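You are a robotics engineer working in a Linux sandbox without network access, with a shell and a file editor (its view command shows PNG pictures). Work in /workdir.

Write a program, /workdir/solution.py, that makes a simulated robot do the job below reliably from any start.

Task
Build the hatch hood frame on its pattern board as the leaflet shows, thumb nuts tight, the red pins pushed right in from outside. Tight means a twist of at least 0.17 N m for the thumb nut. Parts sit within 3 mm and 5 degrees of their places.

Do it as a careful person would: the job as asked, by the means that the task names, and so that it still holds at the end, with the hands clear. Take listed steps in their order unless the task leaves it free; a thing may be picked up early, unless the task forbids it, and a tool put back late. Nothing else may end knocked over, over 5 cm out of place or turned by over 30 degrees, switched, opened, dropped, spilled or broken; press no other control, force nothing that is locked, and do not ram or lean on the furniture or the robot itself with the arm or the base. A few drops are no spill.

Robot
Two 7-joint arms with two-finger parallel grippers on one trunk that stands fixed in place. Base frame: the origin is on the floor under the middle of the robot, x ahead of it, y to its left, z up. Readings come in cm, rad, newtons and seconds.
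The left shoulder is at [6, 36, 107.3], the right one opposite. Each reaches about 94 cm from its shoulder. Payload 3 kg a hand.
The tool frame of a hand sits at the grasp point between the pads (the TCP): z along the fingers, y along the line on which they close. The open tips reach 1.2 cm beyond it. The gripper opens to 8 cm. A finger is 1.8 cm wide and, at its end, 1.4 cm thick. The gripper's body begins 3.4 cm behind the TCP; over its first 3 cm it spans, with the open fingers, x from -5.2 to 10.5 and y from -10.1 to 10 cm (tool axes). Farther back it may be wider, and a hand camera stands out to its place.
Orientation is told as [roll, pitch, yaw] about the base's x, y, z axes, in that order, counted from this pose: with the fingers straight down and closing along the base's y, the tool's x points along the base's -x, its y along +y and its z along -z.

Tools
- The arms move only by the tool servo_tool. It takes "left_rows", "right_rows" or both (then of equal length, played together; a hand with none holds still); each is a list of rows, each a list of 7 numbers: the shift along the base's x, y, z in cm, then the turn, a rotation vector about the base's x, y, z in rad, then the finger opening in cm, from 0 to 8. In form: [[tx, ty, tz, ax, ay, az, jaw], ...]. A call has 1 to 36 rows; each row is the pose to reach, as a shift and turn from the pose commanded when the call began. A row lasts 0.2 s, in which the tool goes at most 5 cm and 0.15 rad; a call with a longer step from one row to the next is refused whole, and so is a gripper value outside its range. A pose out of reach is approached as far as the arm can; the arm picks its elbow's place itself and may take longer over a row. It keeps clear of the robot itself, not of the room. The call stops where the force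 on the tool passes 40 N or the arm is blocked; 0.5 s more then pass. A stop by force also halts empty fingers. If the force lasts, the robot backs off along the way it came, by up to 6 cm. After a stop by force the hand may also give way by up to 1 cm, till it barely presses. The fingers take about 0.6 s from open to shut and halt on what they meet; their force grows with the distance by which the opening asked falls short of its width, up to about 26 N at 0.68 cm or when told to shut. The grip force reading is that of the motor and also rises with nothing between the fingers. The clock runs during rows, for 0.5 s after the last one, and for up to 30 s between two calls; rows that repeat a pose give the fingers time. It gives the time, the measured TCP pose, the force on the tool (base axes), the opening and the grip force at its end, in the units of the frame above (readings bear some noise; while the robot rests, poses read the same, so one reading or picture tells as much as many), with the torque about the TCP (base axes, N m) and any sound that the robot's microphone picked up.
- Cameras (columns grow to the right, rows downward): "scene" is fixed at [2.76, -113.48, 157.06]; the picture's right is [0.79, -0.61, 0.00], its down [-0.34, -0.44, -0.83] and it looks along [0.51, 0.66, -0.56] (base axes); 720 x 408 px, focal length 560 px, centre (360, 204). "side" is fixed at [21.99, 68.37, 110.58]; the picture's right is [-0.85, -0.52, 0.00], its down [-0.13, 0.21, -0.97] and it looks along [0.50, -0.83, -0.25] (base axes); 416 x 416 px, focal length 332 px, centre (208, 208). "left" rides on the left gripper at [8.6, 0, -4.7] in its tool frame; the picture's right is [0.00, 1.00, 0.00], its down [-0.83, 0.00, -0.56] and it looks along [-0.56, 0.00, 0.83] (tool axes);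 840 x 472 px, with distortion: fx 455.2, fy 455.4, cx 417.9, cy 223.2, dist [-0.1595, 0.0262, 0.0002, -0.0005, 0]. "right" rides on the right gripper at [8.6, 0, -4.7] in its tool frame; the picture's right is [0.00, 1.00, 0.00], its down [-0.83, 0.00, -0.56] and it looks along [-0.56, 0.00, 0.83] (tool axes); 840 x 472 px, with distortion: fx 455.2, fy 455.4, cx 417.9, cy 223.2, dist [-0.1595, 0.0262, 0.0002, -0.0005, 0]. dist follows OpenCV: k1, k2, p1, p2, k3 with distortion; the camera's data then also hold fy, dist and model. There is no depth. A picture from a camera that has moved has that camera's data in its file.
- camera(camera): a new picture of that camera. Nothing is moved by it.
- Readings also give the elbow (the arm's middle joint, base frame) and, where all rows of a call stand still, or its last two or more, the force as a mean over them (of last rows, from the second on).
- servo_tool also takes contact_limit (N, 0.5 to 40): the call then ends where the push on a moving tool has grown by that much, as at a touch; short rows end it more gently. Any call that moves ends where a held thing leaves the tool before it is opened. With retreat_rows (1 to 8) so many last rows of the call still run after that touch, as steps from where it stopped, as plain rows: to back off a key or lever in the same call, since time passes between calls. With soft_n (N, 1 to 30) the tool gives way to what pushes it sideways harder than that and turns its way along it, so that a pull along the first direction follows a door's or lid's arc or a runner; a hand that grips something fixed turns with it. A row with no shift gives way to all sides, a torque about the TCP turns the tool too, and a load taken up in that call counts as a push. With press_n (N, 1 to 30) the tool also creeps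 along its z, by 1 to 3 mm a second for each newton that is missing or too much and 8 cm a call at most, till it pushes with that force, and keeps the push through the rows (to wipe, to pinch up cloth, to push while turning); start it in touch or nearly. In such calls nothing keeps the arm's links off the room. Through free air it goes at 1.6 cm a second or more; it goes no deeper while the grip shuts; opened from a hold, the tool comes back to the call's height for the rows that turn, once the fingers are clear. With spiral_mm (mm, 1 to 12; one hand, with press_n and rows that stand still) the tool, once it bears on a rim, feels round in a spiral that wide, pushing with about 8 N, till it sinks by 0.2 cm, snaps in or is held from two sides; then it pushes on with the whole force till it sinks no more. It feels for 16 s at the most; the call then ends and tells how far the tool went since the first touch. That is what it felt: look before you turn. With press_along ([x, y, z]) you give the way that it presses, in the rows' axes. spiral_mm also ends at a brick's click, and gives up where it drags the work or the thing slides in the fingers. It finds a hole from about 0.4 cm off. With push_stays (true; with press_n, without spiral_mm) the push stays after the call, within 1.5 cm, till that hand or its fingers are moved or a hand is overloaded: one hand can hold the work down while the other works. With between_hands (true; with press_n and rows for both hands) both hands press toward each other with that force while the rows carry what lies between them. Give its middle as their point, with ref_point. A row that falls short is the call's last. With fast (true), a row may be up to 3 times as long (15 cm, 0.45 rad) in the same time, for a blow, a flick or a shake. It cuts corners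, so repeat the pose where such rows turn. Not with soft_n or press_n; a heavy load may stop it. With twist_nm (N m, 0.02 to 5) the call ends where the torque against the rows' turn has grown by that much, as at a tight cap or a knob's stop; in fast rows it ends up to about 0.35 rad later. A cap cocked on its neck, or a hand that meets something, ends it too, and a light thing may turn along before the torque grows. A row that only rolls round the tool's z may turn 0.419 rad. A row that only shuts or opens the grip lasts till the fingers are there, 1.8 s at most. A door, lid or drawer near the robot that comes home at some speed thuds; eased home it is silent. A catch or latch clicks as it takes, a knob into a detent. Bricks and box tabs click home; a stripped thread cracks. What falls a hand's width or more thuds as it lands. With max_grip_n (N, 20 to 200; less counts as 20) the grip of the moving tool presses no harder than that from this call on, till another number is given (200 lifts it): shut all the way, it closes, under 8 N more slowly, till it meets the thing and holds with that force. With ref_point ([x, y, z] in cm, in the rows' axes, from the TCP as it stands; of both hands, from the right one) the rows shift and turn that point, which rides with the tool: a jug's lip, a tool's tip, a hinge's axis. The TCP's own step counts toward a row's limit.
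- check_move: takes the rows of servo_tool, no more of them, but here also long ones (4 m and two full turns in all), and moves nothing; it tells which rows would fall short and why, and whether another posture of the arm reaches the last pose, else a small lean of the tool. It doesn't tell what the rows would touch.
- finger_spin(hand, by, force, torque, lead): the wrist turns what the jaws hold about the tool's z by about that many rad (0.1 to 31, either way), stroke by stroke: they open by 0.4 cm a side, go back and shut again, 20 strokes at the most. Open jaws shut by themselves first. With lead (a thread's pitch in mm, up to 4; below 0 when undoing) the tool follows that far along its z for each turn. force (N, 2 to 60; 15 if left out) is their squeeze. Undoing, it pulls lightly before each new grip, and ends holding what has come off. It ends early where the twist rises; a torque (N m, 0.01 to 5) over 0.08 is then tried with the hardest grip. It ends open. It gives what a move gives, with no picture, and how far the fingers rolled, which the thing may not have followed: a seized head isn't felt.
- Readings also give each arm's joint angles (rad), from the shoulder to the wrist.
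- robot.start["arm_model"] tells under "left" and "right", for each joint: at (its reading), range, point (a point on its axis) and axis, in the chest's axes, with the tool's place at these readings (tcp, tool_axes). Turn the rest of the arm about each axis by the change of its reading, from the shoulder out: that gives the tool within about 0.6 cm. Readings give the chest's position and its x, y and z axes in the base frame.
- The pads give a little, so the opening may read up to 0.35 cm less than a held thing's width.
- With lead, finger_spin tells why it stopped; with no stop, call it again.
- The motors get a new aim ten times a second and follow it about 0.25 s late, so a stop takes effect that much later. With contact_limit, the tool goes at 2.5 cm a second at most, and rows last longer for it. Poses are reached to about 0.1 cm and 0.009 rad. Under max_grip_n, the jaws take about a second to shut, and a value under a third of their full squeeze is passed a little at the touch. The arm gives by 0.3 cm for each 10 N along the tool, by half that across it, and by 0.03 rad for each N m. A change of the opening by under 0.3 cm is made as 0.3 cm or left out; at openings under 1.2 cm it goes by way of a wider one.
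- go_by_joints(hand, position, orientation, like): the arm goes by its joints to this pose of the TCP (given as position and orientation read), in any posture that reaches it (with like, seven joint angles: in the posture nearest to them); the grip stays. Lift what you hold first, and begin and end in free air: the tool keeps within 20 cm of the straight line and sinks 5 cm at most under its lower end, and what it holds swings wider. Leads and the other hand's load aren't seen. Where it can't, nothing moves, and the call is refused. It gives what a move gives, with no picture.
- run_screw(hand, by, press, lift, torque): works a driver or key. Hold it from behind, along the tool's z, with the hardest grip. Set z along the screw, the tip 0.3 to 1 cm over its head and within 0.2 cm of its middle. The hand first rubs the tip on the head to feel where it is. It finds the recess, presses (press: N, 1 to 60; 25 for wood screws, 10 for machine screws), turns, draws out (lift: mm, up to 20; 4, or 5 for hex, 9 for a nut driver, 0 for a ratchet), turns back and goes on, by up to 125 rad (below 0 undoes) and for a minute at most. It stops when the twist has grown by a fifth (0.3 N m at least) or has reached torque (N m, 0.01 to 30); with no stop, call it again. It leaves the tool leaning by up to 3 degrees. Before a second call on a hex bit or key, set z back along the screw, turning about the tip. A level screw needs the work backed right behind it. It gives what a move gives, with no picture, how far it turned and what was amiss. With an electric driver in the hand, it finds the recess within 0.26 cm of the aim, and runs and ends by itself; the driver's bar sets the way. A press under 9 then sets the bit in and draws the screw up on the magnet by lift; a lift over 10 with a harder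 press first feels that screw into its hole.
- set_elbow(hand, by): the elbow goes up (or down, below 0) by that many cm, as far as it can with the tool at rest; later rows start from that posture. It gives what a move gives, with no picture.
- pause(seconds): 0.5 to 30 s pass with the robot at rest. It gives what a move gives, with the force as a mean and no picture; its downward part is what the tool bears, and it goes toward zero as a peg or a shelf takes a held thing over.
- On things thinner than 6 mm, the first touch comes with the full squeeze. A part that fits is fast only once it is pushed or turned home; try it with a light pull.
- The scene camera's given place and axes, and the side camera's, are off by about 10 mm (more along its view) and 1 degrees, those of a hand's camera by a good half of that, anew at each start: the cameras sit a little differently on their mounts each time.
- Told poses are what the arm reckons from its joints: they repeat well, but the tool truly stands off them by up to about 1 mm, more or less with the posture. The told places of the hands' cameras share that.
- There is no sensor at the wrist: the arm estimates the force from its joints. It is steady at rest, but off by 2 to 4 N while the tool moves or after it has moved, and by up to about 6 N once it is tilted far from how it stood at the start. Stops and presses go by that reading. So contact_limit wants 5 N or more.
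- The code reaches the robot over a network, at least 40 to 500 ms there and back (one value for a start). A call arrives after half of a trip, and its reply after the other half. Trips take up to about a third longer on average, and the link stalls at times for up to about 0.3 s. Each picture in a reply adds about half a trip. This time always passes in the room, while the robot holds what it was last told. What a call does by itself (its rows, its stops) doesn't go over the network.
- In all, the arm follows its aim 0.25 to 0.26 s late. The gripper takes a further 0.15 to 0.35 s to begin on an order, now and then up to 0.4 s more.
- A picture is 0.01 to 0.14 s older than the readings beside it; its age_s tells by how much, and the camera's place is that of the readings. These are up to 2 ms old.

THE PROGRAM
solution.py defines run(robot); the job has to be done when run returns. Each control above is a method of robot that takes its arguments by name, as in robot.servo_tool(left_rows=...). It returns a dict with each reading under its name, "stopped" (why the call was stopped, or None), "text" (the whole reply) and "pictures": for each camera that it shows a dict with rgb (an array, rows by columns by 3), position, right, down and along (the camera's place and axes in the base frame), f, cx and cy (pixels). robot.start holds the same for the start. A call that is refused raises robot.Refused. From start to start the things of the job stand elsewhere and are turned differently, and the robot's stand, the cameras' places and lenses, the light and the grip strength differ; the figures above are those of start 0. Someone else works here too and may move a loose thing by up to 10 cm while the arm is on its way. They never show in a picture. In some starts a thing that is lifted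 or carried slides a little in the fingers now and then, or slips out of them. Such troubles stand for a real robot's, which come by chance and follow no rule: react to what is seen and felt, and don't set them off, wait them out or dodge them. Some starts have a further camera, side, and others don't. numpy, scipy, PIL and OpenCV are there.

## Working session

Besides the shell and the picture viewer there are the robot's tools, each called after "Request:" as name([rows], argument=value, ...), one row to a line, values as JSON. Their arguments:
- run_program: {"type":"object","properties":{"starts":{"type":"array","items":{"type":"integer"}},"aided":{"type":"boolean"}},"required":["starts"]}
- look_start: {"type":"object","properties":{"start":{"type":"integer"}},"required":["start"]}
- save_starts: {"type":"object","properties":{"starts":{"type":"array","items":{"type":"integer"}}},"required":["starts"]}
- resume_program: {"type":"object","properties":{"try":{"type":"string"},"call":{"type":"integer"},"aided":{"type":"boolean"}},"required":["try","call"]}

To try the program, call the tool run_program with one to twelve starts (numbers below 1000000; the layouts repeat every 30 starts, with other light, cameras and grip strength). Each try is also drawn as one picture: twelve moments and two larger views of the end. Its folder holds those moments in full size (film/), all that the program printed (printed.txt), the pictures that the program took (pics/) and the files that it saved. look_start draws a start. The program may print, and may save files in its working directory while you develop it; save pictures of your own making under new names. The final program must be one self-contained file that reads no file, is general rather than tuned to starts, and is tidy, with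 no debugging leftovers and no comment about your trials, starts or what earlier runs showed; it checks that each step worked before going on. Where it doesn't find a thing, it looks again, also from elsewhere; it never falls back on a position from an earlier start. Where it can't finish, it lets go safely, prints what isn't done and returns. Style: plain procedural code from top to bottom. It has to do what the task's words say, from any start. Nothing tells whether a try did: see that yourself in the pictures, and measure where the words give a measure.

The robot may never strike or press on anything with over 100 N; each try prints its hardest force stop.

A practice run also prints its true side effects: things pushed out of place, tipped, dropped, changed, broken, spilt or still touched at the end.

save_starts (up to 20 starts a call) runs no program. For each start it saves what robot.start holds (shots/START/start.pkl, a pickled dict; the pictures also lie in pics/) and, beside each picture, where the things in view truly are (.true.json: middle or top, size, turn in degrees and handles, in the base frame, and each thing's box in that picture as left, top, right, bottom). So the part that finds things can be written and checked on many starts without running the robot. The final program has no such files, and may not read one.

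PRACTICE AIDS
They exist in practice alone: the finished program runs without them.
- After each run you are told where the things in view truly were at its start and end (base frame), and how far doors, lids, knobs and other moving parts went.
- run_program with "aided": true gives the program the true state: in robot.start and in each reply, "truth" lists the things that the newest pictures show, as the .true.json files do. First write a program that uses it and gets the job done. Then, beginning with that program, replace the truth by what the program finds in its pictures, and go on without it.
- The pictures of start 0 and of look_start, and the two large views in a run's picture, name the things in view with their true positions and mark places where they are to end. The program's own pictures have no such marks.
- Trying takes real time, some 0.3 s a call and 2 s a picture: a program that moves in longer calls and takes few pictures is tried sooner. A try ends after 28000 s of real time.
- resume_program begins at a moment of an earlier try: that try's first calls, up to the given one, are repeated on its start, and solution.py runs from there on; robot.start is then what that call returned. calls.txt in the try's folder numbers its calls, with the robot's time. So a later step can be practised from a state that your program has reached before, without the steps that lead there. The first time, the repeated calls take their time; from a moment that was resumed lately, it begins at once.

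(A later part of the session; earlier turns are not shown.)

Request:
run_program(starts=[2,4,6,7,9,10,12,14,15,18,19,21], aided=true)

```text
start 2: the program ran to its end; ended at 3078 s after 1143 calls; force stops 1, the hardest at 40 N; side effects: none; picture: runs/038_start2/film.png
truly, at the start (base frame, cm): teak pad middle [72.9, 9.6, 75.0], turned -90.0 degrees; teak pad middle [78.1, 18.4, 75.0], turned -93.0 degrees; deck mount middle [57.7, -53.6, 75.6], turned -70.0 degrees; quick pin middle [58.7, -11.1, 74.7], turned 178.0 degrees; deck mount middle [93.7, -48.3, 75.6], turned -3.0 degrees; quick pin middle [57.0, -22.7, 74.7], turned 173.0 degrees; deck mount middle [69.2, -51.8, 75.6], turned -125.0 degrees; quick pin middle [55.6, -32.3, 74.7], turned -179.0 degrees; deck mount middle [83.6, -51.5, 75.6], turned -172.0 degrees; quick pin middle [59.1, -45.2, 74.7], turned 174.0 degrees; hood bow middle [74.0, 32.1, 83.6], turned 0.0 degrees; hood bow middle [74.0, 24.9, 83.6], turned 0.0 degrees; roof batten middle [73.2, -32.4, 74.5], turned -85.0 degrees; roof batten middle [77.5, -37.9, 74.5], turned -88.0 degrees; roof batten middle [77.5, -43.3, 74.5], turned -88.0 degrees; thumb nut middle [60.3, 18.8, 75.0], turned 28.0 degrees
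truly, at the end (base frame, cm): teak pad middle [75.8, -23.9, 76.2], turned -90.0 degrees; teak pad middle [75.8, 1.9, 76.2], turned -90.0 degrees; deck mount middle [84.3, 1.9, 78.0], turned -89.0 degrees; quick pin middle [64.7, -25.0, 78.5], turned -7.0 degrees; deck mount middle [67.2, -24.0, 78.0], turned 90.0 degrees; quick pin middle [64.8, 3.0, 78.5], turned 172.0 degrees; deck mount middle [84.3, -24.0, 78.0], turned -91.0 degrees; quick pin middle [86.7, 3.0, 78.5], turned -7.0 degrees; deck mount middle [67.3, 1.9, 78.0], turned 89.0 degrees; quick pin middle [86.8, -25.1, 78.5], turned 7.0 degrees; hood bow middle [86.8, -11.0, 85.7], turned 90.0 degrees; hood bow middle [64.8, -11.0, 85.7], turned -90.0 degrees; roof batten middle [75.7, -16.5, 93.4], turned 90.0 degrees; roof batten middle [75.7, -11.0, 93.4], turned 90.0 degrees; roof batten middle [75.7, -5.5, 93.4], turned -90.0 degrees; thumb nut middle [70.0, -24.0, 77.9], turned -61.0 degrees
Trying again, as the mount is not where it was.
Trying again, as the right hand was stopped on its way.
Trying again, as the left hand was stopped on its way.
Trying again, as the right hand was stopped on its way.
Trying again, as the right hand was stopped on its way.
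The frame is built.

start 4: the program ran to its end; ended at 2934 s after 1111 calls; force stops 0; side effects: none; picture: runs/038_start4/film.png
truly, at the start (base frame, cm): teak pad middle [72.7, 10.6, 75.0], turned -83.0 degrees; teak pad middle [74.0, 18.0, 75.0], turned -90.0 degrees; deck mount middle [62.7, -49.3, 75.6], turned -82.0 degrees; quick pin middle [56.9, -15.4, 74.7], turned 168.0 degrees; deck mount middle [66.4, -55.8, 75.6], turned -112.0 degrees; quick pin middle [58.4, -22.5, 74.7], turned -174.0 degrees; deck mount middle [73.4, -49.1, 75.6], turned -78.0 degrees; quick pin middle [59.9, -31.9, 74.7], turned -174.0 degrees; deck mount middle [90.3, -50.0, 75.6], turned 128.0 degrees; quick pin middle [55.6, -42.1, 74.7], turned 173.0 degrees; hood bow middle [74.0, 32.1, 83.6], turned 0.0 degrees; hood bow middle [74.0, 24.9, 83.6], turned 0.0 degrees; roof batten middle [75.3, -32.4, 74.5], turned -84.0 degrees; roof batten middle [72.9, -38.5, 74.5], turned -87.0 degrees; roof batten middle [75.4, -43.6, 74.5], turned -91.0 degrees; thumb nut middle [55.3, 7.6, 75.0], turned 99.0 degrees
truly, at the end (base frame, cm): teak pad middle [75.8, -24.0, 76.2], turned -90.0 degrees; teak pad middle [75.8, 2.0, 76.2], turned -90.0 degrees; deck mount middle [84.3, 2.0, 78.0], turned -91.0 degrees; quick pin middle [64.8, 3.1, 78.5], turned 175.0 degrees; deck mount middle [67.3, 2.0, 78.0], turned 90.0 degrees; quick pin middle [64.8, -24.9, 78.5], turned -8.0 degrees; deck mount middle [84.3, -24.0, 78.0], turned -90.0 degrees; quick pin middle [86.8, -25.0, 78.5], turned 9.0 degrees; deck mount middle [67.2, -23.9, 78.0], turned 90.0 degrees; quick pin middle [86.8, 3.1, 78.5], turned -5.0 degrees; hood bow middle [86.8,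 -11.0, 85.7], turned -90.0 degrees; hood bow middle [64.8, -10.9, 85.7], turned -90.0 degrees; roof batten middle [75.7, -16.4, 93.4], turned 90.0 degrees; roof batten middle [75.8, -5.5, 93.4], turned -90.0 degrees; roof batten middle [75.7, -11.0, 93.4], turned -90.0 degrees; thumb nut middle [70.0, -24.0, 77.9], turned -97.0 degrees
Trying again, as the left hand was stopped on its way.
Trying again, as the left hand was stopped on its way.
Trying again, as the right hand was stopped on its way.
Trying again, as the right hand was stopped on its way.
The frame is built.

start 6: the program ran to its end; ended at 1984 s after 461 calls; force stops 0; side effects: none; picture: runs/038_start6/film.png
truly, at the start (base frame, cm): teak pad middle [70.3, 9.9, 75.0], turned -90.0 degrees; teak pad middle [76.5, 18.6, 75.0], turned -85.0 degrees; deck mount middle [66.9, -53.1, 75.6], turned 159.0 degrees; quick pin middle [58.4, -16.5, 74.7], turned 178.0 degrees; deck mount middle [57.6, -53.3, 75.6], turned 9.0 degrees; quick pin middle [54.4, -16.8, 74.7], turned -179.0 degrees; deck mount middle [77.3, -51.6, 75.6], turned -108.0 degrees; quick pin middle [57.8, -27.1, 74.7], turned 153.0 degrees; deck mount middle [90.8, -50.0, 75.6], turned 93.0 degrees; quick pin middle [58.2, -36.7, 74.7], turned -164.0 degrees; hood bow middle [74.0, 32.1, 83.6], turned 0.0 degrees; hood bow middle [74.0, 24.9, 83.6], turned 0.0 degrees; roof batten middle [76.0, -32.4, 74.5], turned -90.0 degrees; roof batten middle [74.5, -38.8, 74.5], turned 89.0 degrees; roof batten middle [70.7, -45.8, 74.5], turned -91.0 degrees; thumb nut middle [58.7, 16.0, 75.0], turned 161.0 degrees
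truly, at the end (base frame, cm): teak pad middle [75.8, -23.9, 76.2], turned -90.0 degrees; teak pad middle [75.8, 2.0, 76.2], turned 90.0 degrees; deck mount middle [84.3, 2.0, 78.0], turned -90.0 degrees; quick pin middle [58.4, -16.5, 74.7], turned 178.0 degrees; deck mount middle [80.9, -32.4, 75.7], turned 111.0 degrees; quick pin middle [54.4, -16.8, 74.7], turned -179.0 degrees; deck mount middle [84.3, -23.9, 78.0], turned -90.0 degrees; quick pin middle [57.8, -27.1, 74.7], turned 153.0 degrees; deck mount middle [67.3, 1.9, 78.0], turned 90.0 degrees; quick pin middle [58.2, -36.7, 74.7], turned -164.0 degrees; hood bow middle [74.0, 32.1, 83.6], turned 0.0 degrees; hood bow middle [74.0, 24.9, 83.6], turned 0.0 degrees; roof batten middle [75.8, -33.4, 74.5], turned -95.0 degrees; roof batten middle [74.5, -38.8, 74.5], turned 89.0 degrees; roof batten middle [70.7, -45.8, 74.5], turned -91.0 degrees; thumb nut middle [58.7, 16.0, 75.0], turned 161.0 degrees
Trying again, as something is in the way to the pad.
Trying again, as the right hand was stopped on its way.
Trying again, as the right hand was stopped on its way.
Trying again, as the right hand was stopped on its way.
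Trying again, as the mount is not where it was.
Trying again, as the mount is not where it was.
Trying again, as the fingers missed the mount.
Trying again, as the mount is not where it was.
Trying again, as the fingers missed the mount.
Trying again, as the fingers missed the mount.
Trying again, as the fingers missed the mount.
Trying again, as the mount is not where it was.
Stopped, as out of practice time. Not fitted: 1 x mount, 4 x nut, 2 x bow, 4 x pin, 3 x batten

start 7: the program ran to its end; ended at 2870 s after 1206 calls; force stops 0; side effects: none; picture: runs/038_start7/film.png
truly, at the start (base frame, cm): teak pad middle [74.0, 11.2, 75.0], turned -90.0 degrees; teak pad middle [78.3, 18.0, 75.0], turned -84.0 degrees; deck mount middle [66.1, -48.1, 75.6], turned 103.0 degrees; quick pin middle [58.1, -14.7, 74.7], turned 158.0 degrees; deck mount middle [61.3, -55.7, 75.6], turned -84.0 degrees; quick pin middle [54.6, -21.6, 74.7], turned -180.0 degrees; deck mount middle [77.4, -48.5, 75.6], turned -81.0 degrees; quick pin middle [56.3, -31.9, 74.7], turned -148.0 degrees; deck mount middle [88.9, -49.7, 75.6], turned -85.0 degrees; quick pin middle [56.7, -39.3, 74.7], turned -172.0 degrees; hood bow middle [74.0, 32.1, 83.6], turned 0.0 degrees; hood bow middle [74.0, 24.9, 83.6], turned 0.0 degrees; roof batten middle [75.9, -32.0, 74.5], turned -96.0 degrees; roof batten middle [74.6, -37.2, 74.5], turned -90.0 degrees; roof batten middle [81.1, -41.7, 74.5], turned -89.0 degrees; thumb nut middle [57.4, 14.6, 75.0], turned -42.0 degrees
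truly, at the end (base frame, cm): teak pad middle [75.8, -24.0, 76.2], turned -90.0 degrees; teak pad middle [75.8, 1.9, 76.2], turned -90.0 degrees; deck mount middle [67.3, 1.9, 78.0], turned 90.0 degrees; quick pin middle [64.9, -25.1, 78.5], turned -6.0 degrees; deck mount middle [84.3, 1.9, 78.0], turned -90.0 degrees; quick pin middle [64.7, 3.0, 78.5], turned 173.0 degrees; deck mount middle [84.4, -24.0, 78.0], turned -91.0 degrees; quick pin middle [86.9, -25.1, 78.5], turned 8.0 degrees; deck mount middle [67.3, -24.0, 78.0], turned 91.0 degrees; quick pin middle [86.7, 3.0, 78.5], turned -5.0 degrees; hood bow middle [86.8, -11.0, 85.7], turned -90.0 degrees; hood bow middle [64.8, -11.0, 85.7], turned -90.0 degrees; roof batten middle [75.8, -16.4, 93.4], turned 90.0 degrees; roof batten middle [75.9, -5.5, 93.4], turned -90.0 degrees; roof batten middle [75.8, -10.9, 93.4], turned 90.0 degrees; thumb nut middle [70.0, 2.0, 77.9], turned -96.0 degrees
Trying again, as the pad is not where it was.
Trying again, as the right hand was stopped on its way.
Trying again, as the right hand was stopped on its way.
Trying again, as the left hand was stopped on its way.
Trying again, as the right hand was stopped on its way.
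Trying again, as the left hand was stopped on its way.
Trying again, as the right hand was stopped on its way.
Trying again, as the right hand was stopped on its way.
The frame is built.

start 9: the program ran to its end; ended at 2856 s after 1124 calls; force stops 0; side effects: none; picture: runs/038_start9/film.png
truly, at the start (base frame, cm): teak pad middle [72.5, 10.6, 75.0], turned -94.0 degrees; teak pad middle [76.3, 18.0, 75.0], turned -84.0 degrees; deck mount middle [75.8, -56.9, 75.6], turned 109.0 degrees; quick pin middle [57.5, -15.3, 74.7], turned 169.0 degrees; deck mount middle [64.5, -49.8, 75.6], turned 50.0 degrees; quick pin middle [56.1, -23.8, 74.7], turned 164.0 degrees; deck mount middle [80.7, -49.7, 75.6], turned -103.0 degrees; quick pin middle [56.6, -31.3, 74.7], turned -163.0 degrees; deck mount middle [92.6, -51.7, 75.6], turned -179.0 degrees; quick pin middle [59.8, -39.8, 74.7], turned 174.0 degrees; hood bow middle [74.0, 32.1, 83.6], turned 0.0 degrees; hood bow middle [74.0, 24.9, 83.6], turned 0.0 degrees; roof batten middle [74.6, -32.8, 74.5], turned -86.0 degrees; roof batten middle [77.3, -37.7, 74.5], turned -88.0 degrees; roof batten middle [78.9, -43.2, 74.5], turned -91.0 degrees; thumb nut middle [54.3, 12.8, 75.0], turned -121.0 degrees
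truly, at the end (base frame, cm): teak pad middle [75.8, -24.0, 76.2], turned -90.0 degrees; teak pad middle [75.8, 2.0, 76.2], turned 90.0 degrees; deck mount middle [67.3, 2.0, 78.0], turned 90.0 degrees; quick pin middle [64.7, -25.1, 78.5], turned -8.0 degrees; deck mount middle [84.3, 1.9, 78.0], turned -90.0 degrees; quick pin middle [64.7, 3.1, 78.5], turned 176.0 degrees; deck mount middle [84.3, -24.0, 78.0], turned -91.0 degrees; quick pin middle [86.8, 3.0, 78.5], turned -5.0 degrees; deck mount middle [67.2, -24.0, 78.0], turned 90.0 degrees; quick pin middle [86.8, -25.2, 78.5], turned 8.0 degrees; hood bow middle [86.8, -11.0, 85.7], turned -90.0 degrees; hood bow middle [64.8, -11.0, 85.7], turned -90.0 degrees; roof batten middle [75.8, -16.4, 93.4], turned -90.0 degrees; roof batten middle [75.7, -10.9, 93.4], turned 90.0 degrees; roof batten middle [75.8, -5.4, 93.4], turned -90.0 degrees; thumb nut middle [70.0, 2.0, 77.9], turned 52.0 degrees
Trying again, as the pad has slipped.
Trying again, as the left hand was stopped on its way.
Trying again, as the right hand was stopped on its way.
Trying again, as the left hand was stopped on its way.
Trying again, as the right hand was stopped on its way.
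The frame is built.

start 10: the program ran to its end; ended at 2595 s after 1053 calls; force stops 0; side effects: none; picture: runs/038_start10/film.png
truly, at the start (base frame, cm): teak pad middle [74.5, 11.9, 75.0], turned 88.0 degrees; teak pad middle [72.6, 18.9, 75.0], turned -89.0 degrees; deck mount middle [66.1, -49.2, 75.6], turned -61.0 degrees; quick pin middle [58.6, -14.7, 74.7], turned -180.0 degrees; deck mount middle [61.7, -56.1, 75.6], turned -79.0 degrees; quick pin middle [56.2, -24.0, 74.7], turned -163.0 degrees; deck mount middle [76.5, -49.7, 75.6], turned 24.0 degrees; quick pin middle [56.3, -32.6, 74.7], turned -170.0 degrees; deck mount middle [89.8, -54.5, 75.6], turned -63.0 degrees; quick pin middle [58.1, -42.3, 74.7], turned 150.0 degrees; hood bow middle [74.0, 32.1, 83.6], turned 0.0 degrees; hood bow middle [74.0, 24.9, 83.6], turned 0.0 degrees; roof batten middle [75.8, -32.5, 74.5], turned -90.0 degrees; roof batten middle [77.9, -37.6, 74.5], turned -87.0 degrees; roof batten middle [80.5, -41.9, 74.5], turned -89.0 degrees; thumb nut middle [55.5, 8.1, 75.0], turned -64.0 degrees
truly, at the end (base frame, cm): teak pad middle [75.9, -24.0, 76.2], turned 90.0 degrees; teak pad middle [75.8, 2.0, 76.2], turned -90.0 degrees; deck mount middle [84.4, -24.0, 78.0], turned -90.0 degrees; quick pin middle [64.9, -25.1, 78.5], turned -7.0 degrees; deck mount middle [84.3, 2.0, 78.0], turned -90.0 degrees; quick pin middle [64.8, 3.1, 78.5], turned 174.0 degrees; deck mount middle [67.4, 2.0, 78.0], turned 91.0 degrees; quick pin middle [86.8, 3.1, 78.5], turned -5.0 degrees; deck mount middle [67.3, -24.0, 78.0], turned 90.0 degrees; quick pin middle [86.9, -25.1, 78.5], turned 8.0 degrees; hood bow middle [86.8,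 -10.9, 85.7], turned -90.0 degrees; hood bow middle [64.8, -10.9, 85.7], turned -90.0 degrees; roof batten middle [75.9, -16.4, 93.4], turned 90.0 degrees; roof batten middle [75.9, -5.4, 93.4], turned 90.0 degrees; roof batten middle [75.9, -10.9, 93.4], turned -90.0 degrees; thumb nut middle [70.0, 2.0, 77.9], turned -64.0 degrees
Trying again, as the right hand was stopped on its way.
Trying again, as the right hand was stopped on its way.
Trying again, as the right hand was stopped on its way.
Trying again, as the left hand was stopped on its way.
Trying again, as the right hand was stopped on its way.
The frame is built.

start 12: the program ran to its end; ended at 2838 s after 1178 calls; force stops 0; side effects: none; picture: runs/038_start12/film.png
truly, at the start (base frame, cm): teak pad middle [74.0, 11.2, 75.0], turned -90.0 degrees; teak pad middle [73.2, 18.1, 75.0], turned -87.0 degrees; deck mount middle [69.2, -50.3, 75.6], turned -93.0 degrees; quick pin middle [55.0, -15.8, 74.7], turned -180.0 degrees; deck mount middle [57.7, -53.9, 75.6], turned 42.0 degrees; quick pin middle [59.1, -19.3, 74.7], turned -171.0 degrees; deck mount middle [56.8, -46.0, 75.6], turned -98.0 degrees; quick pin middle [58.7, -27.9, 74.7], turned -154.0 degrees; deck mount middle [81.5, -53.2, 75.6], turned 35.0 degrees; quick pin middle [57.2, -36.3, 74.7], turned 153.0 degrees; hood bow middle [74.0, 32.1, 83.6], turned 0.0 degrees; hood bow middle [74.0, 24.9, 83.6], turned 0.0 degrees; roof batten middle [75.4, -32.3, 74.5], turned -86.0 degrees; roof batten middle [75.5, -37.3, 74.5], turned -92.0 degrees; roof batten middle [79.2, -44.7, 74.5], turned -89.0 degrees; thumb nut middle [55.8, 11.6, 75.0], turned -88.0 degrees
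truly, at the end (base frame, cm): teak pad middle [75.9, -24.0, 76.2], turned -90.0 degrees; teak pad middle [75.7, 2.0, 76.2], turned 90.0 degrees; deck mount middle [84.4, -24.1, 78.0], turned -90.0 degrees; quick pin middle [64.7, 3.1, 78.5], turned 175.0 degrees; deck mount middle [84.3, 2.0, 78.0], turned -91.0 degrees; quick pin middle [64.9, -25.0, 78.5], turned -8.0 degrees; deck mount middle [67.2, 2.0, 78.0], turned 90.0 degrees; quick pin middle [86.9, -25.2, 78.5], turned 9.0 degrees; deck mount middle [67.4, -24.0, 78.0], turned 89.0 degrees; quick pin middle [86.7, 3.0, 78.5], turned -6.0 degrees; hood bow middle [86.9, -11.0, 85.7], turned -90.0 degrees; hood bow middle [64.8, -11.0, 85.7], turned -90.0 degrees; roof batten middle [75.8, -16.5, 93.4], turned 90.0 degrees; roof batten middle [75.8, -11.0, 93.4], turned 90.0 degrees; roof batten middle [75.8, -5.5, 93.4], turned 90.0 degrees; thumb nut middle [81.6, -24.0, 77.9], turned -111.0 degrees
Trying again, as the right hand was stopped on its way.
Trying again, as the pad is not where it was.
Trying again, as the right hand was stopped on its way.
Trying again, as the left hand was stopped on its way.
Trying again, as the left hand was stopped on its way.
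Trying again, as the right hand was stopped on its way.
Trying again, as the right hand was stopped on its way.
Trying again, as the right hand was stopped on its way.
The frame is built.

start 14: the program ran to its end; ended at 2387 s after 774 calls; force stops 0; side effects: hood pin1 on the floor; picture: runs/038_start14/film.png
truly, at the start (base frame, cm): teak pad middle [74.9, 10.5, 75.0], turned -89.0 degrees; teak pad middle [86.0, 18.9, 75.0], turned 85.0 degrees; deck mount middle [68.3, -56.2, 75.6], turned 90.0 degrees; quick pin middle [55.6, -15.0, 74.7], turned 172.0 degrees; deck mount middle [58.6, -53.2, 75.6], turned -117.0 degrees; quick pin middle [57.2, -22.1, 74.7], turned -168.0 degrees; deck mount middle [79.6, -48.4, 75.6], turned -81.0 degrees; quick pin middle [60.3, -32.2, 74.7], turned 175.0 degrees; deck mount middle [78.5, -56.1, 75.6], turned 59.0 degrees; quick pin middle [56.2, -39.4, 74.7], turned 177.0 degrees; hood bow middle [74.0, 32.1, 83.6], turned 0.0 degrees; hood bow middle [74.0, 24.9, 83.6], turned 0.0 degrees; roof batten middle [75.7, -31.5, 74.5], turned -93.0 degrees; roof batten middle [91.2, -36.1, 74.5], turned -90.0 degrees; roof batten middle [75.0, -42.6, 74.5], turned -86.0 degrees; thumb nut middle [62.9, 19.2, 75.0], turned -99.0 degrees
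truly, at the end (base frame, cm): teak pad middle [75.8, -24.0, 76.2], turned -89.0 degrees; teak pad middle [75.8, 2.0, 76.2], turned -89.0 degrees; deck mount middle [67.3, -24.2, 78.0], turned 93.0 degrees; quick pin middle [64.7, 2.8, 78.5], turned -177.0 degrees; deck mount middle [84.3, 2.1, 78.0], turned -88.0 degrees; quick pin middle [34.5, -45.3, 0.7], turned -146.0 degrees; deck mount middle [84.2, -23.9, 78.0], turned -88.0 degrees; quick pin middle [86.7, -25.0, 78.5], turned 174.0 degrees; deck mount middle [67.2, 1.8, 78.0], turned 93.0 degrees; quick pin middle [86.7, 3.3, 78.5], turned 0.0 degrees; hood bow middle [86.8, -10.7, 85.7], turned 90.0 degrees; hood bow middle [64.8, -11.3, 85.7], turned -90.0 degrees; roof batten middle [75.7, -31.5, 74.5], turned -93.0 degrees; roof batten middle [91.2, -36.1, 74.5], turned -90.0 degrees; roof batten middle [75.0, -42.6, 74.5], turned -86.0 degrees; thumb nut middle [62.9, 19.2, 75.0], turned -99.0 degrees
Trying again, as the right hand was stopped on its way.
Trying again, as the mount is not where it was.
Trying again, as the right hand was stopped on its way.
Trying again, as the right hand was stopped on its way.
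Trying again, as the right hand was stopped on its way.
Trying again, as the right hand was stopped on its way.
Trying again, as the pin is not where it was.
Trying again, as the right hand was stopped on its way.
Trying again, as the right hand was stopped on its way.
Trying again, as the pin does not sit right.
Trying again, as the right hand was stopped on its way.
Trying again, as a pin was lost.
Trying again, as a pin was lost.
Trying again, as a pin was lost.
Stopped, as no way was found to fit a pin. Not fitted: 1 x pin, 3 x batten

start 15: the program ran to its end; ended at 3180 s after 1222 calls; force stops 0; side effects: none; picture: runs/038_start15/film.png
truly, at the start (base frame, cm): teak pad middle [74.5, 11.3, 75.0], turned -89.0 degrees; teak pad middle [74.3, 18.5, 75.0], turned -89.0 degrees; deck mount middle [92.4, -50.2, 75.6], turned 5.0 degrees; quick pin middle [58.2, -9.9, 74.7], turned 172.0 degrees; deck mount middle [68.4, -51.6, 75.6], turned 46.0 degrees; quick pin middle [56.9, -18.2, 74.7], turned 172.0 degrees; deck mount middle [81.6, -52.8, 75.6], turned -124.0 degrees; quick pin middle [57.5, -25.6, 74.7], turned -171.0 degrees; deck mount middle [58.3, -52.9, 75.6], turned -28.0 degrees; quick pin middle [57.6, -41.0, 74.7], turned -153.0 degrees; hood bow middle [74.0, 32.1, 83.6], turned 0.0 degrees; hood bow middle [74.0, 24.9, 83.6], turned 0.0 degrees; roof batten middle [73.7, -32.1, 74.5], turned -92.0 degrees; roof batten middle [75.5, -36.7, 74.5], turned -90.0 degrees; roof batten middle [75.6, -42.8, 74.5], turned -101.0 degrees; thumb nut middle [57.6, 18.6, 75.0], turned -103.0 degrees
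truly, at the end (base frame, cm): teak pad middle [75.8, -24.0, 76.2], turned -90.0 degrees; teak pad middle [75.8, 2.0, 76.2], turned -90.0 degrees; deck mount middle [67.3, -23.9, 78.0], turned 89.0 degrees; quick pin middle [64.8, 3.1, 78.5], turned 175.0 degrees; deck mount middle [84.3, -24.0, 78.0], turned -90.0 degrees; quick pin middle [64.7, -24.9, 78.5], turned -8.0 degrees; deck mount middle [67.2, 2.1, 78.0], turned 90.0 degrees; quick pin middle [86.9, -25.1, 78.5], turned 9.0 degrees; deck mount middle [84.2, 1.9, 78.0], turned -90.0 degrees; quick pin middle [86.7, 3.0, 78.5], turned -5.0 degrees; hood bow middle [86.8, -11.0, 85.7], turned -90.0 degrees; hood bow middle [64.8, -10.9, 85.7], turned -90.0 degrees; roof batten middle [73.6, -33.3, 74.5], turned -96.0 degrees; roof batten middle [75.7, -5.4, 93.4], turned 90.0 degrees; roof batten middle [74.1, -29.7, 75.0], turned 2.0 degrees; thumb nut middle [70.0, 2.0, 77.9], turned -68.0 degrees
Trying again, as the right hand was stopped on its way.
Trying again, as the left hand was stopped on its way.
Trying again, as the right hand was stopped on its way.
Trying again, as the left hand was stopped on its way.
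Trying again, as the right hand was stopped on its way.
Trying again, as the right hand was stopped on its way.
Trying again, as something is in the way to the batten.
Trying again, as something is in the way to the batten.
Trying again, as something is in the way to the batten.
Trying again, as something is in the way to the batten.
Trying again, as something is in the way to the batten.
Trying again, as something is in the way to the batten.
Trying again, as something is in the way to the batten.
Trying again, as something is in the way to the batten.
Trying again, as something is in the way to the batten.
Trying again, as something is in the way to the batten.
Stopped, as no way was found to fit a batten. Not fitted: 2 x batten

start 18: the program ran to its end; ended at 3150 s after 884 calls; force stops 0; side effects: none; picture: runs/038_start18/film.png
truly, at the start (base frame, cm): teak pad middle [73.2, 10.6, 75.0], turned -89.0 degrees; teak pad middle [72.9, 18.2, 75.0], turned -85.0 degrees; deck mount middle [66.7, -54.6, 75.6], turned 83.0 degrees; quick pin middle [59.0, -15.0, 74.7], turned 174.0 degrees; deck mount middle [64.5, -47.9, 75.6], turned 83.0 degrees; quick pin middle [56.4, -24.1, 74.7], turned -164.0 degrees; deck mount middle [78.8, -51.0, 75.6], turned 52.0 degrees; quick pin middle [55.3, -33.1, 74.7], turned 174.0 degrees; deck mount middle [87.8, -52.8, 75.6], turned 158.0 degrees; quick pin middle [59.1, -41.4, 74.7], turned -160.0 degrees; hood bow middle [74.0, 32.1, 83.6], turned 0.0 degrees; hood bow middle [74.0, 24.9, 83.6], turned 0.0 degrees; roof batten middle [72.9, -31.8, 74.5], turned -97.0 degrees; roof batten middle [77.4, -37.9, 74.5], turned -87.0 degrees; roof batten middle [76.9, -42.8, 74.5], turned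 -90.0 degrees; thumb nut middle [55.7, 14.5, 75.0], turned 148.0 degrees
truly, at the end (base frame, cm): teak pad middle [75.8, -24.0, 76.2], turned -89.0 degrees; teak pad middle [75.8, 2.0, 76.2], turned -89.0 degrees; deck mount middle [84.3, -23.9, 78.0], turned -87.0 degrees; quick pin middle [64.8, 2.7, 78.5], turned 176.0 degrees; deck mount middle [84.3, 2.1, 78.0], turned -87.0 degrees; quick pin middle [61.4, 2.0, 74.7], turned 166.0 degrees; deck mount middle [67.3, 1.8, 78.0], turned 93.0 degrees; quick pin middle [86.6, 3.3, 78.5], turned -179.0 degrees; deck mount middle [67.3, -24.2, 78.0], turned 94.0 degrees; quick pin middle [86.8, -24.8, 78.5], turned -178.0 degrees; hood bow middle [86.8, -10.7, 85.7], turned 90.0 degrees; hood bow middle [64.8, -11.4, 85.7], turned -90.0 degrees; roof batten middle [72.9, -31.8, 74.5], turned -97.0 degrees; roof batten middle [77.4, -37.9, 74.5], turned -87.0 degrees; roof batten middle [76.9, -42.8, 74.5], turned -90.0 degrees; thumb nut middle [55.7, 14.5, 75.0], turned 148.0 degrees
Trying again, as the right hand was stopped on its way.
Trying again, as the right hand was stopped on its way.
Trying again, as the right hand was stopped on its way.
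Trying again, as the pin does not sit right.
Stopped, as out of practice time. Not fitted: 1 x pin, 3 x batten

start 19: the program ran to its end; ended at 479 s after 210 calls; force stops 0; side effects: none; picture: runs/038_start19/film.png
truly, at the start (base frame, cm): teak pad middle [73.9, 10.5, 75.0], turned -85.0 degrees; teak pad middle [84.1, 17.5, 75.0], turned -87.0 degrees; deck mount middle [65.8, -49.7, 75.6], turned 4.0 degrees; quick pin middle [56.1, -15.8, 74.7], turned 170.0 degrees; deck mount middle [57.0, -51.7, 75.6], turned 116.0 degrees; quick pin middle [55.4, -22.8, 74.7], turned -176.0 degrees; deck mount middle [90.8, -53.6, 75.6], turned -101.0 degrees; quick pin middle [56.8, -31.0, 74.7], turned 159.0 degrees; deck mount middle [79.0, -52.8, 75.6], turned -99.0 degrees; quick pin middle [55.3, -39.7, 74.7], turned -168.0 degrees; hood bow middle [74.0, 32.1, 83.6], turned 0.0 degrees; hood bow middle [74.0, 24.9, 83.6], turned 0.0 degrees; roof batten middle [74.1, -33.1, 74.5], turned -84.0 degrees; roof batten middle [84.1, -38.5, 74.5], turned 87.0 degrees; roof batten middle [76.0, -42.8, 74.5], turned -90.0 degrees; thumb nut middle [56.3, 18.7, 75.0], turned -20.0 degrees
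truly, at the end (base frame, cm): teak pad middle [75.8, -24.0, 76.2], turned -90.0 degrees; teak pad middle [75.8, 2.0, 76.2], turned -90.0 degrees; deck mount middle [84.3, 1.9, 78.0], turned -90.0 degrees; quick pin middle [56.1, -15.8, 74.7], turned 170.0 degrees; deck mount middle [69.1, -35.7, 75.7], turned 18.0 degrees; quick pin middle [55.4, -22.8, 74.7], turned -176.0 degrees; deck mount middle [90.8, -53.6, 75.6], turned -101.0 degrees; quick pin middle [56.8, -31.0, 74.7], turned 159.0 degrees; deck mount middle [84.3, -24.0, 78.0], turned -91.0 degrees; quick pin middle [55.3, -39.7, 74.7], turned -168.0 degrees; hood bow middle [74.0, 32.1, 83.6], turned 0.0 degrees; hood bow middle [74.0, 24.9, 83.6], turned 0.0 degrees; roof batten middle [74.3, -33.2, 74.5], turned -84.0 degrees; roof batten middle [84.2, -38.5, 74.5], turned 88.0 degrees; roof batten middle [76.0, -42.8, 74.5], turned -90.0 degrees; thumb nut middle [56.3, 18.7, 75.0], turned -20.0 degrees
Trying again, as the pad can't be fitted as it is held.
Trying again, as the right hand was stopped on its way.
Trying again, as the right hand was stopped on its way.
Trying again, as the right hand was stopped on its way.
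Trying again, as the right hand was stopped on its way.
Stopped, as no way was found to fit a mount. Not fitted: 2 x mount, 4 x nut, 2 x bow, 4 x pin, 3 x batten
Going on, although the right hand was stopped on its way.

start 21: the program ran to its end; ended at 2126 s after 761 calls; force stops 0; side effects: none; picture: runs/038_start21/film.png
truly, at the start (base frame, cm): teak pad middle [74.5, 10.4, 75.0], turned -92.0 degrees; teak pad middle [80.9, 16.9, 75.0], turned -89.0 degrees; deck mount middle [66.8, -50.8, 75.6], turned -84.0 degrees; quick pin middle [55.1, -14.2, 74.7], turned 170.0 degrees; deck mount middle [55.3, -48.4, 75.6], turned 176.0 degrees; quick pin middle [57.0, -24.9, 74.7], turned -176.0 degrees; deck mount middle [85.6, -53.2, 75.6], turned -30.0 degrees; quick pin middle [55.2, -33.2, 74.7], turned -175.0 degrees; deck mount middle [78.8, -53.5, 75.6], turned -174.0 degrees; quick pin middle [57.8, -40.0, 74.7], turned 179.0 degrees; hood bow middle [74.0, 32.1, 83.6], turned 0.0 degrees; hood bow middle [74.0, 24.9, 83.6], turned 0.0 degrees; roof batten middle [74.4, -32.4, 74.5], turned -83.0 degrees; roof batten middle [73.6, -38.7, 74.5], turned -93.0 degrees; roof batten middle [79.8, -44.1, 74.5], turned -92.0 degrees; thumb nut middle [58.8, 18.0, 75.0], turned 104.0 degrees
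truly, at the end (base frame, cm): teak pad middle [75.8, -23.9, 76.2], turned -90.0 degrees; teak pad middle [75.9, 2.1, 76.2], turned -90.0 degrees; deck mount middle [84.3, -23.9, 78.0], turned -88.0 degrees; quick pin middle [65.0, 3.3, 78.5], turned 168.0 degrees; deck mount middle [84.3, 2.1, 78.0], turned -88.0 degrees; quick pin middle [64.9, -24.8, 78.5], turned 9.0 degrees; deck mount middle [67.4, -23.8, 78.0], turned 87.0 degrees; quick pin middle [86.8, -24.9, 78.5], turned 174.0 degrees; deck mount middle [67.4, 2.1, 78.0], turned 87.0 degrees; quick pin middle [86.7, 3.3, 78.5], turned -180.0 degrees; hood bow middle [86.8, -10.8, 85.7], turned -90.0 degrees; hood bow middle [64.9, -10.7, 85.7], turned -90.0 degrees; roof batten middle [75.8, -16.3, 93.4], turned 90.0 degrees; roof batten middle [75.8, -5.2, 93.4], turned 90.0 degrees; roof batten middle [75.8, -10.7, 93.4], turned 90.0 degrees; thumb nut middle [58.8, 18.0, 75.0], turned 104.0 degrees
Trying again, as the right hand was stopped on its way.
Trying again, as the right hand was stopped on its way.
Trying again, as the pin does not sit right.
Trying again, as the right hand was stopped on its way.
Trying again, as the pin does not sit right.
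Trying again, as the right hand was stopped on its way.
Trying again, as the right hand was stopped on its way.
Trying again, as the pin does not sit right.
Trying again, as the right hand was stopped on its way.
Trying again, as the right hand was stopped on its way.
The frame is built.
```

```bash
cd /workdir && ls src tmp | head -80 && wc -l src/* && grep -vE 'cand|anchor|align|STATE|truth' runs/038_start19/notes.txt | tail -60 | cut -c1-220
```

```text
src:
1_shapes.py
2_vision.py
3_arms.py
4_moves.py
5_looking.py
6_planning.py
7_survey.py
8_handling.py
9_job.py

tmp:
X0.pkl
X1.pkl
a.jpg
a.png
a.txt
b.jpg
b.txt
before_wrap.py
cal_030_start27.pkl
cal_030_start28.pkl
cal_030_start29.pkl
cal_030_start30.pkl
cal_030_start31.pkl
cal_030_start32.pkl
cal_030_start33.pkl
cal_030_start34.pkl
cal_030_start35.pkl
cal_030_start36.pkl
cal_030_start37.pkl
cal_030_start38.pkl
ch_mount.txt
ch_nut.txt
drops.pkl
e1.py
e2.py
e3.py
final_038.py
forks.pkl
m.png
m1.png
m2.png
mc_mount.txt
mc_nut.txt
mc_pin.txt
nuts.pkl
p.out
r1.txt
r2.txt
src_016
src_017
src_019
src_020
src_028
src_030
src_031
src_034
src_036
src_037a
src_037b
src_038
t8.txt
wrap.py
   296 src/1_shapes.py
   287 src/2_vision.py
   110 src/3_arms.py
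   207 src/4_moves.py
   311 src/5_looking.py
   387 src/6_planning.py
   183 src/7_survey.py
   308 src/8_handling.py
   262 src/9_job.py
  2351 total
 131    307 p50 measure pad 0.642 121 [-0.015  0.008 -0.015  0.015  0.004  0.004] near 0.64 far 0.64 colour 1.00
 132    310 p50 feel False 0.143 [-0.6  1.6  4.8]
 132    310 p50 pushed -0.007
 133    310 p51 measure pad 0.59 121 [ 0.013 -0.002  0.151  0.004 -0.004  0.001] near 0.59 far 0.59 colour 1.00
 133    310 p51 seated [-0.013  0.003 -0.001] [-0.011  0.001 -0.003]
 136    313 p52 measure pad 0.546 241 [-0.012  0.019 -0.     0.     0.    -0.001] near 0.55 far 0.54 colour 1.00
 136    313 p52 built pad True [-0.001 -0.016 -0.001] [-0.011  0.001 -0.002]
 136    313 p52 =====plan mount 1 1 right fit [ 5.26   0.     2.184  3.142 -0.1    3.142] from [ 65.933 -52.302  74.022   0.      0.      1.633] to [60.038 12.021 74.022  0.     0.     3.141] False
 139    334 p53 measure mount 0.663 388 [-0.06  -0.067 -0.015  0.     0.     0.01 ] near 0.66 far 0.66 colour 1.00
 141    337 p53 feel False 0.011 [-0.1  1.4 -0.7]
 142    339 p53 shut 1.91 35.0 [ 0.1  1.8 -0.6]
 146    352 p53 feel False 0.224 [2.1 0.5 2.8]
 150    356 p54 measure mount 0.64 388 [-0.058 -0.025 -0.039 -0.     0.    -0.003] near 0.64 far 0.64 colour 1.00
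 150    356 p54 =====plan mount 1 1 left watched [ 4.813  0.     2.398  3.142 -0.7   -0.   ] from [60.096 12.045 74.022  0.    -0.     3.138] to [81.633  2.029 76.422  0.     0.    -0.004] True
 153    369 p55 measure mount 0.645 277 [0.153 0.065 0.052 0.    0.    0.002] near 0.64 far 0.65 colour 1.00
 155    373 p55 feel False -0.032 [-1.6  1.  -0.8]
 156    375 p55 shut 1.91 35.1 [-2.   0.9  0.3]
 165    393 p58 measure mount 0.589 630 [ 0.099  0.123 -0.027  0.031 -0.008 -0.002] near 0.59 far 0.59 colour 0.83
 168    395 p60 measure mount 0.592 434 [ 0.019 -0.005  0.062  0.003  0.009  0.001] near 0.59 far 0.56 colour 0.75
 169    398 p60 feel False 0.204 [-0.5  1.2  2.7]
 170    399 p60 pushed 0.054
 172    399 p62 measure mount 0.528 377 [-0.044  0.014  0.038 -0.001  0.009 -0.   ] near 0.53 far 0.53 colour 1.00
 172    399 p62 seated [ 0.042 -0.014 -0.094] [-0.001 -0.013 -0.001]
 175    403 p63 measure mount 0.625 246 [ 0.023 -0.063 -0.013  0.001 -0.002  0.001] near 0.62 far 0.65 colour 1.00
 175    403 p63 built mount True [ 0.019  0.049 -0.08 ] [-0.002 -0.012 -0.002]
 175    403 p63 =====plan mount 1 -1 right fit [5.023 0.    2.312 3.142 0.3   3.142] from [ 76.358 -52.277  74.022   0.      0.     -0.157] to [ 81.597 -23.999  76.422   0.      0.     -0.006] True
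 179    417 p64 measure mount 0.649 392 [-0.023  0.021 -0.045  0.     0.    -0.008] near 0.65 far 0.65 colour 0.67
 181    420 p64 feel False 0.046 [ 0.3  1.7 -0.4]
 182    422 p64 shut 1.91 35.1 [ 0.6  1.7 -0.5]
 185    427 p65 measure mount 0.647 289 [-0.037  0.04   0.053  0.003 -0.006 -0.003] near 0.65 far 0.65 colour 0.33
 187    429 p66 measure mount 0.604 290 [ 0.033 -0.039 -0.083  0.004 -0.006 -0.001] near 0.60 far 0.60 colour 0.67
 188    432 p66 feel False 0.234 [ 0.5 -0.8  1.2]
 189    432 p66 pushed 0.084
 190    432 p67 measure mount 0.585 289 [-0.026 -0.031  0.    -0.009  0.009  0.003] near 0.59 far 0.60 colour 1.00
 190    432 p67 seated [ 0.023  0.035 -0.082] [ 0.006 -0.006 -0.003]
 193    436 p68 measure mount 0.644 392 [ 0.015  0.044  0.001  0.    -0.002 -0.011] near 0.64 far 0.65 colour 1.00
 193    436 p68 built mount True [ 0.007 -0.01  -0.083] [ 0.006 -0.003  0.008]
 193    436 p68 =====plan mount -1 1 right fit [ 5.587  0.     2.398  3.142 -0.7    3.142] from [ 59.43  -50.396  74.022   0.      0.     -2.682] to [70.033  2.016 76.422  0.     0.     3.141] True
 196    445 p69 measure mount 0.695 277 [-0.07   0.055  0.01   0.     0.    -0.004] near 0.69 far 0.69 colour 1.00
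 198    448 p69 feel False 0.057 [ 0.6 -1.1 -1.3]
 199    450 p69 shut 1.91 34.7 [ 0.2 -1.  -1.4]
 202    455 p69 !! servo_tool  ['heard: thud']
 204    465 p69 CHAOS drop mount 30 [ 64.16 -24.25  93.61]
 204    465 p69 TROUBLE the right hand was stopped on its way
 207    472 p69 TROUBLE the right hand was stopped on its way
 208    475 p69 TROUBLE the right hand was stopped on its way
 209    477 p69 TROUBLE the right hand was stopped on its way
 209    477 p69 CRASH Traceback (most recent call last):
  File "solution.py", line 2340, in real_run
    build(*step)
    ~~~~~^^^^^^^
  File "solution.py", line 2453, in build
    _build(kind,sx,sy)
    ~~~~~~^^^^^^^^^^^^
  File "solution.py", line 2320, in build
    raise Trouble(f"no way was found to fit a {kind}")
<run_path>.Trouble: no way was found to fit a mount

 210    478 p69 TROUBLE tolerated the right hand was stopped on its way
 210    478 p69 cpu {'OPENBLAS_NUM_THREADS': '1', 'OMP_NUM_THREADS': '1'} 2 125.655 MB 189
```

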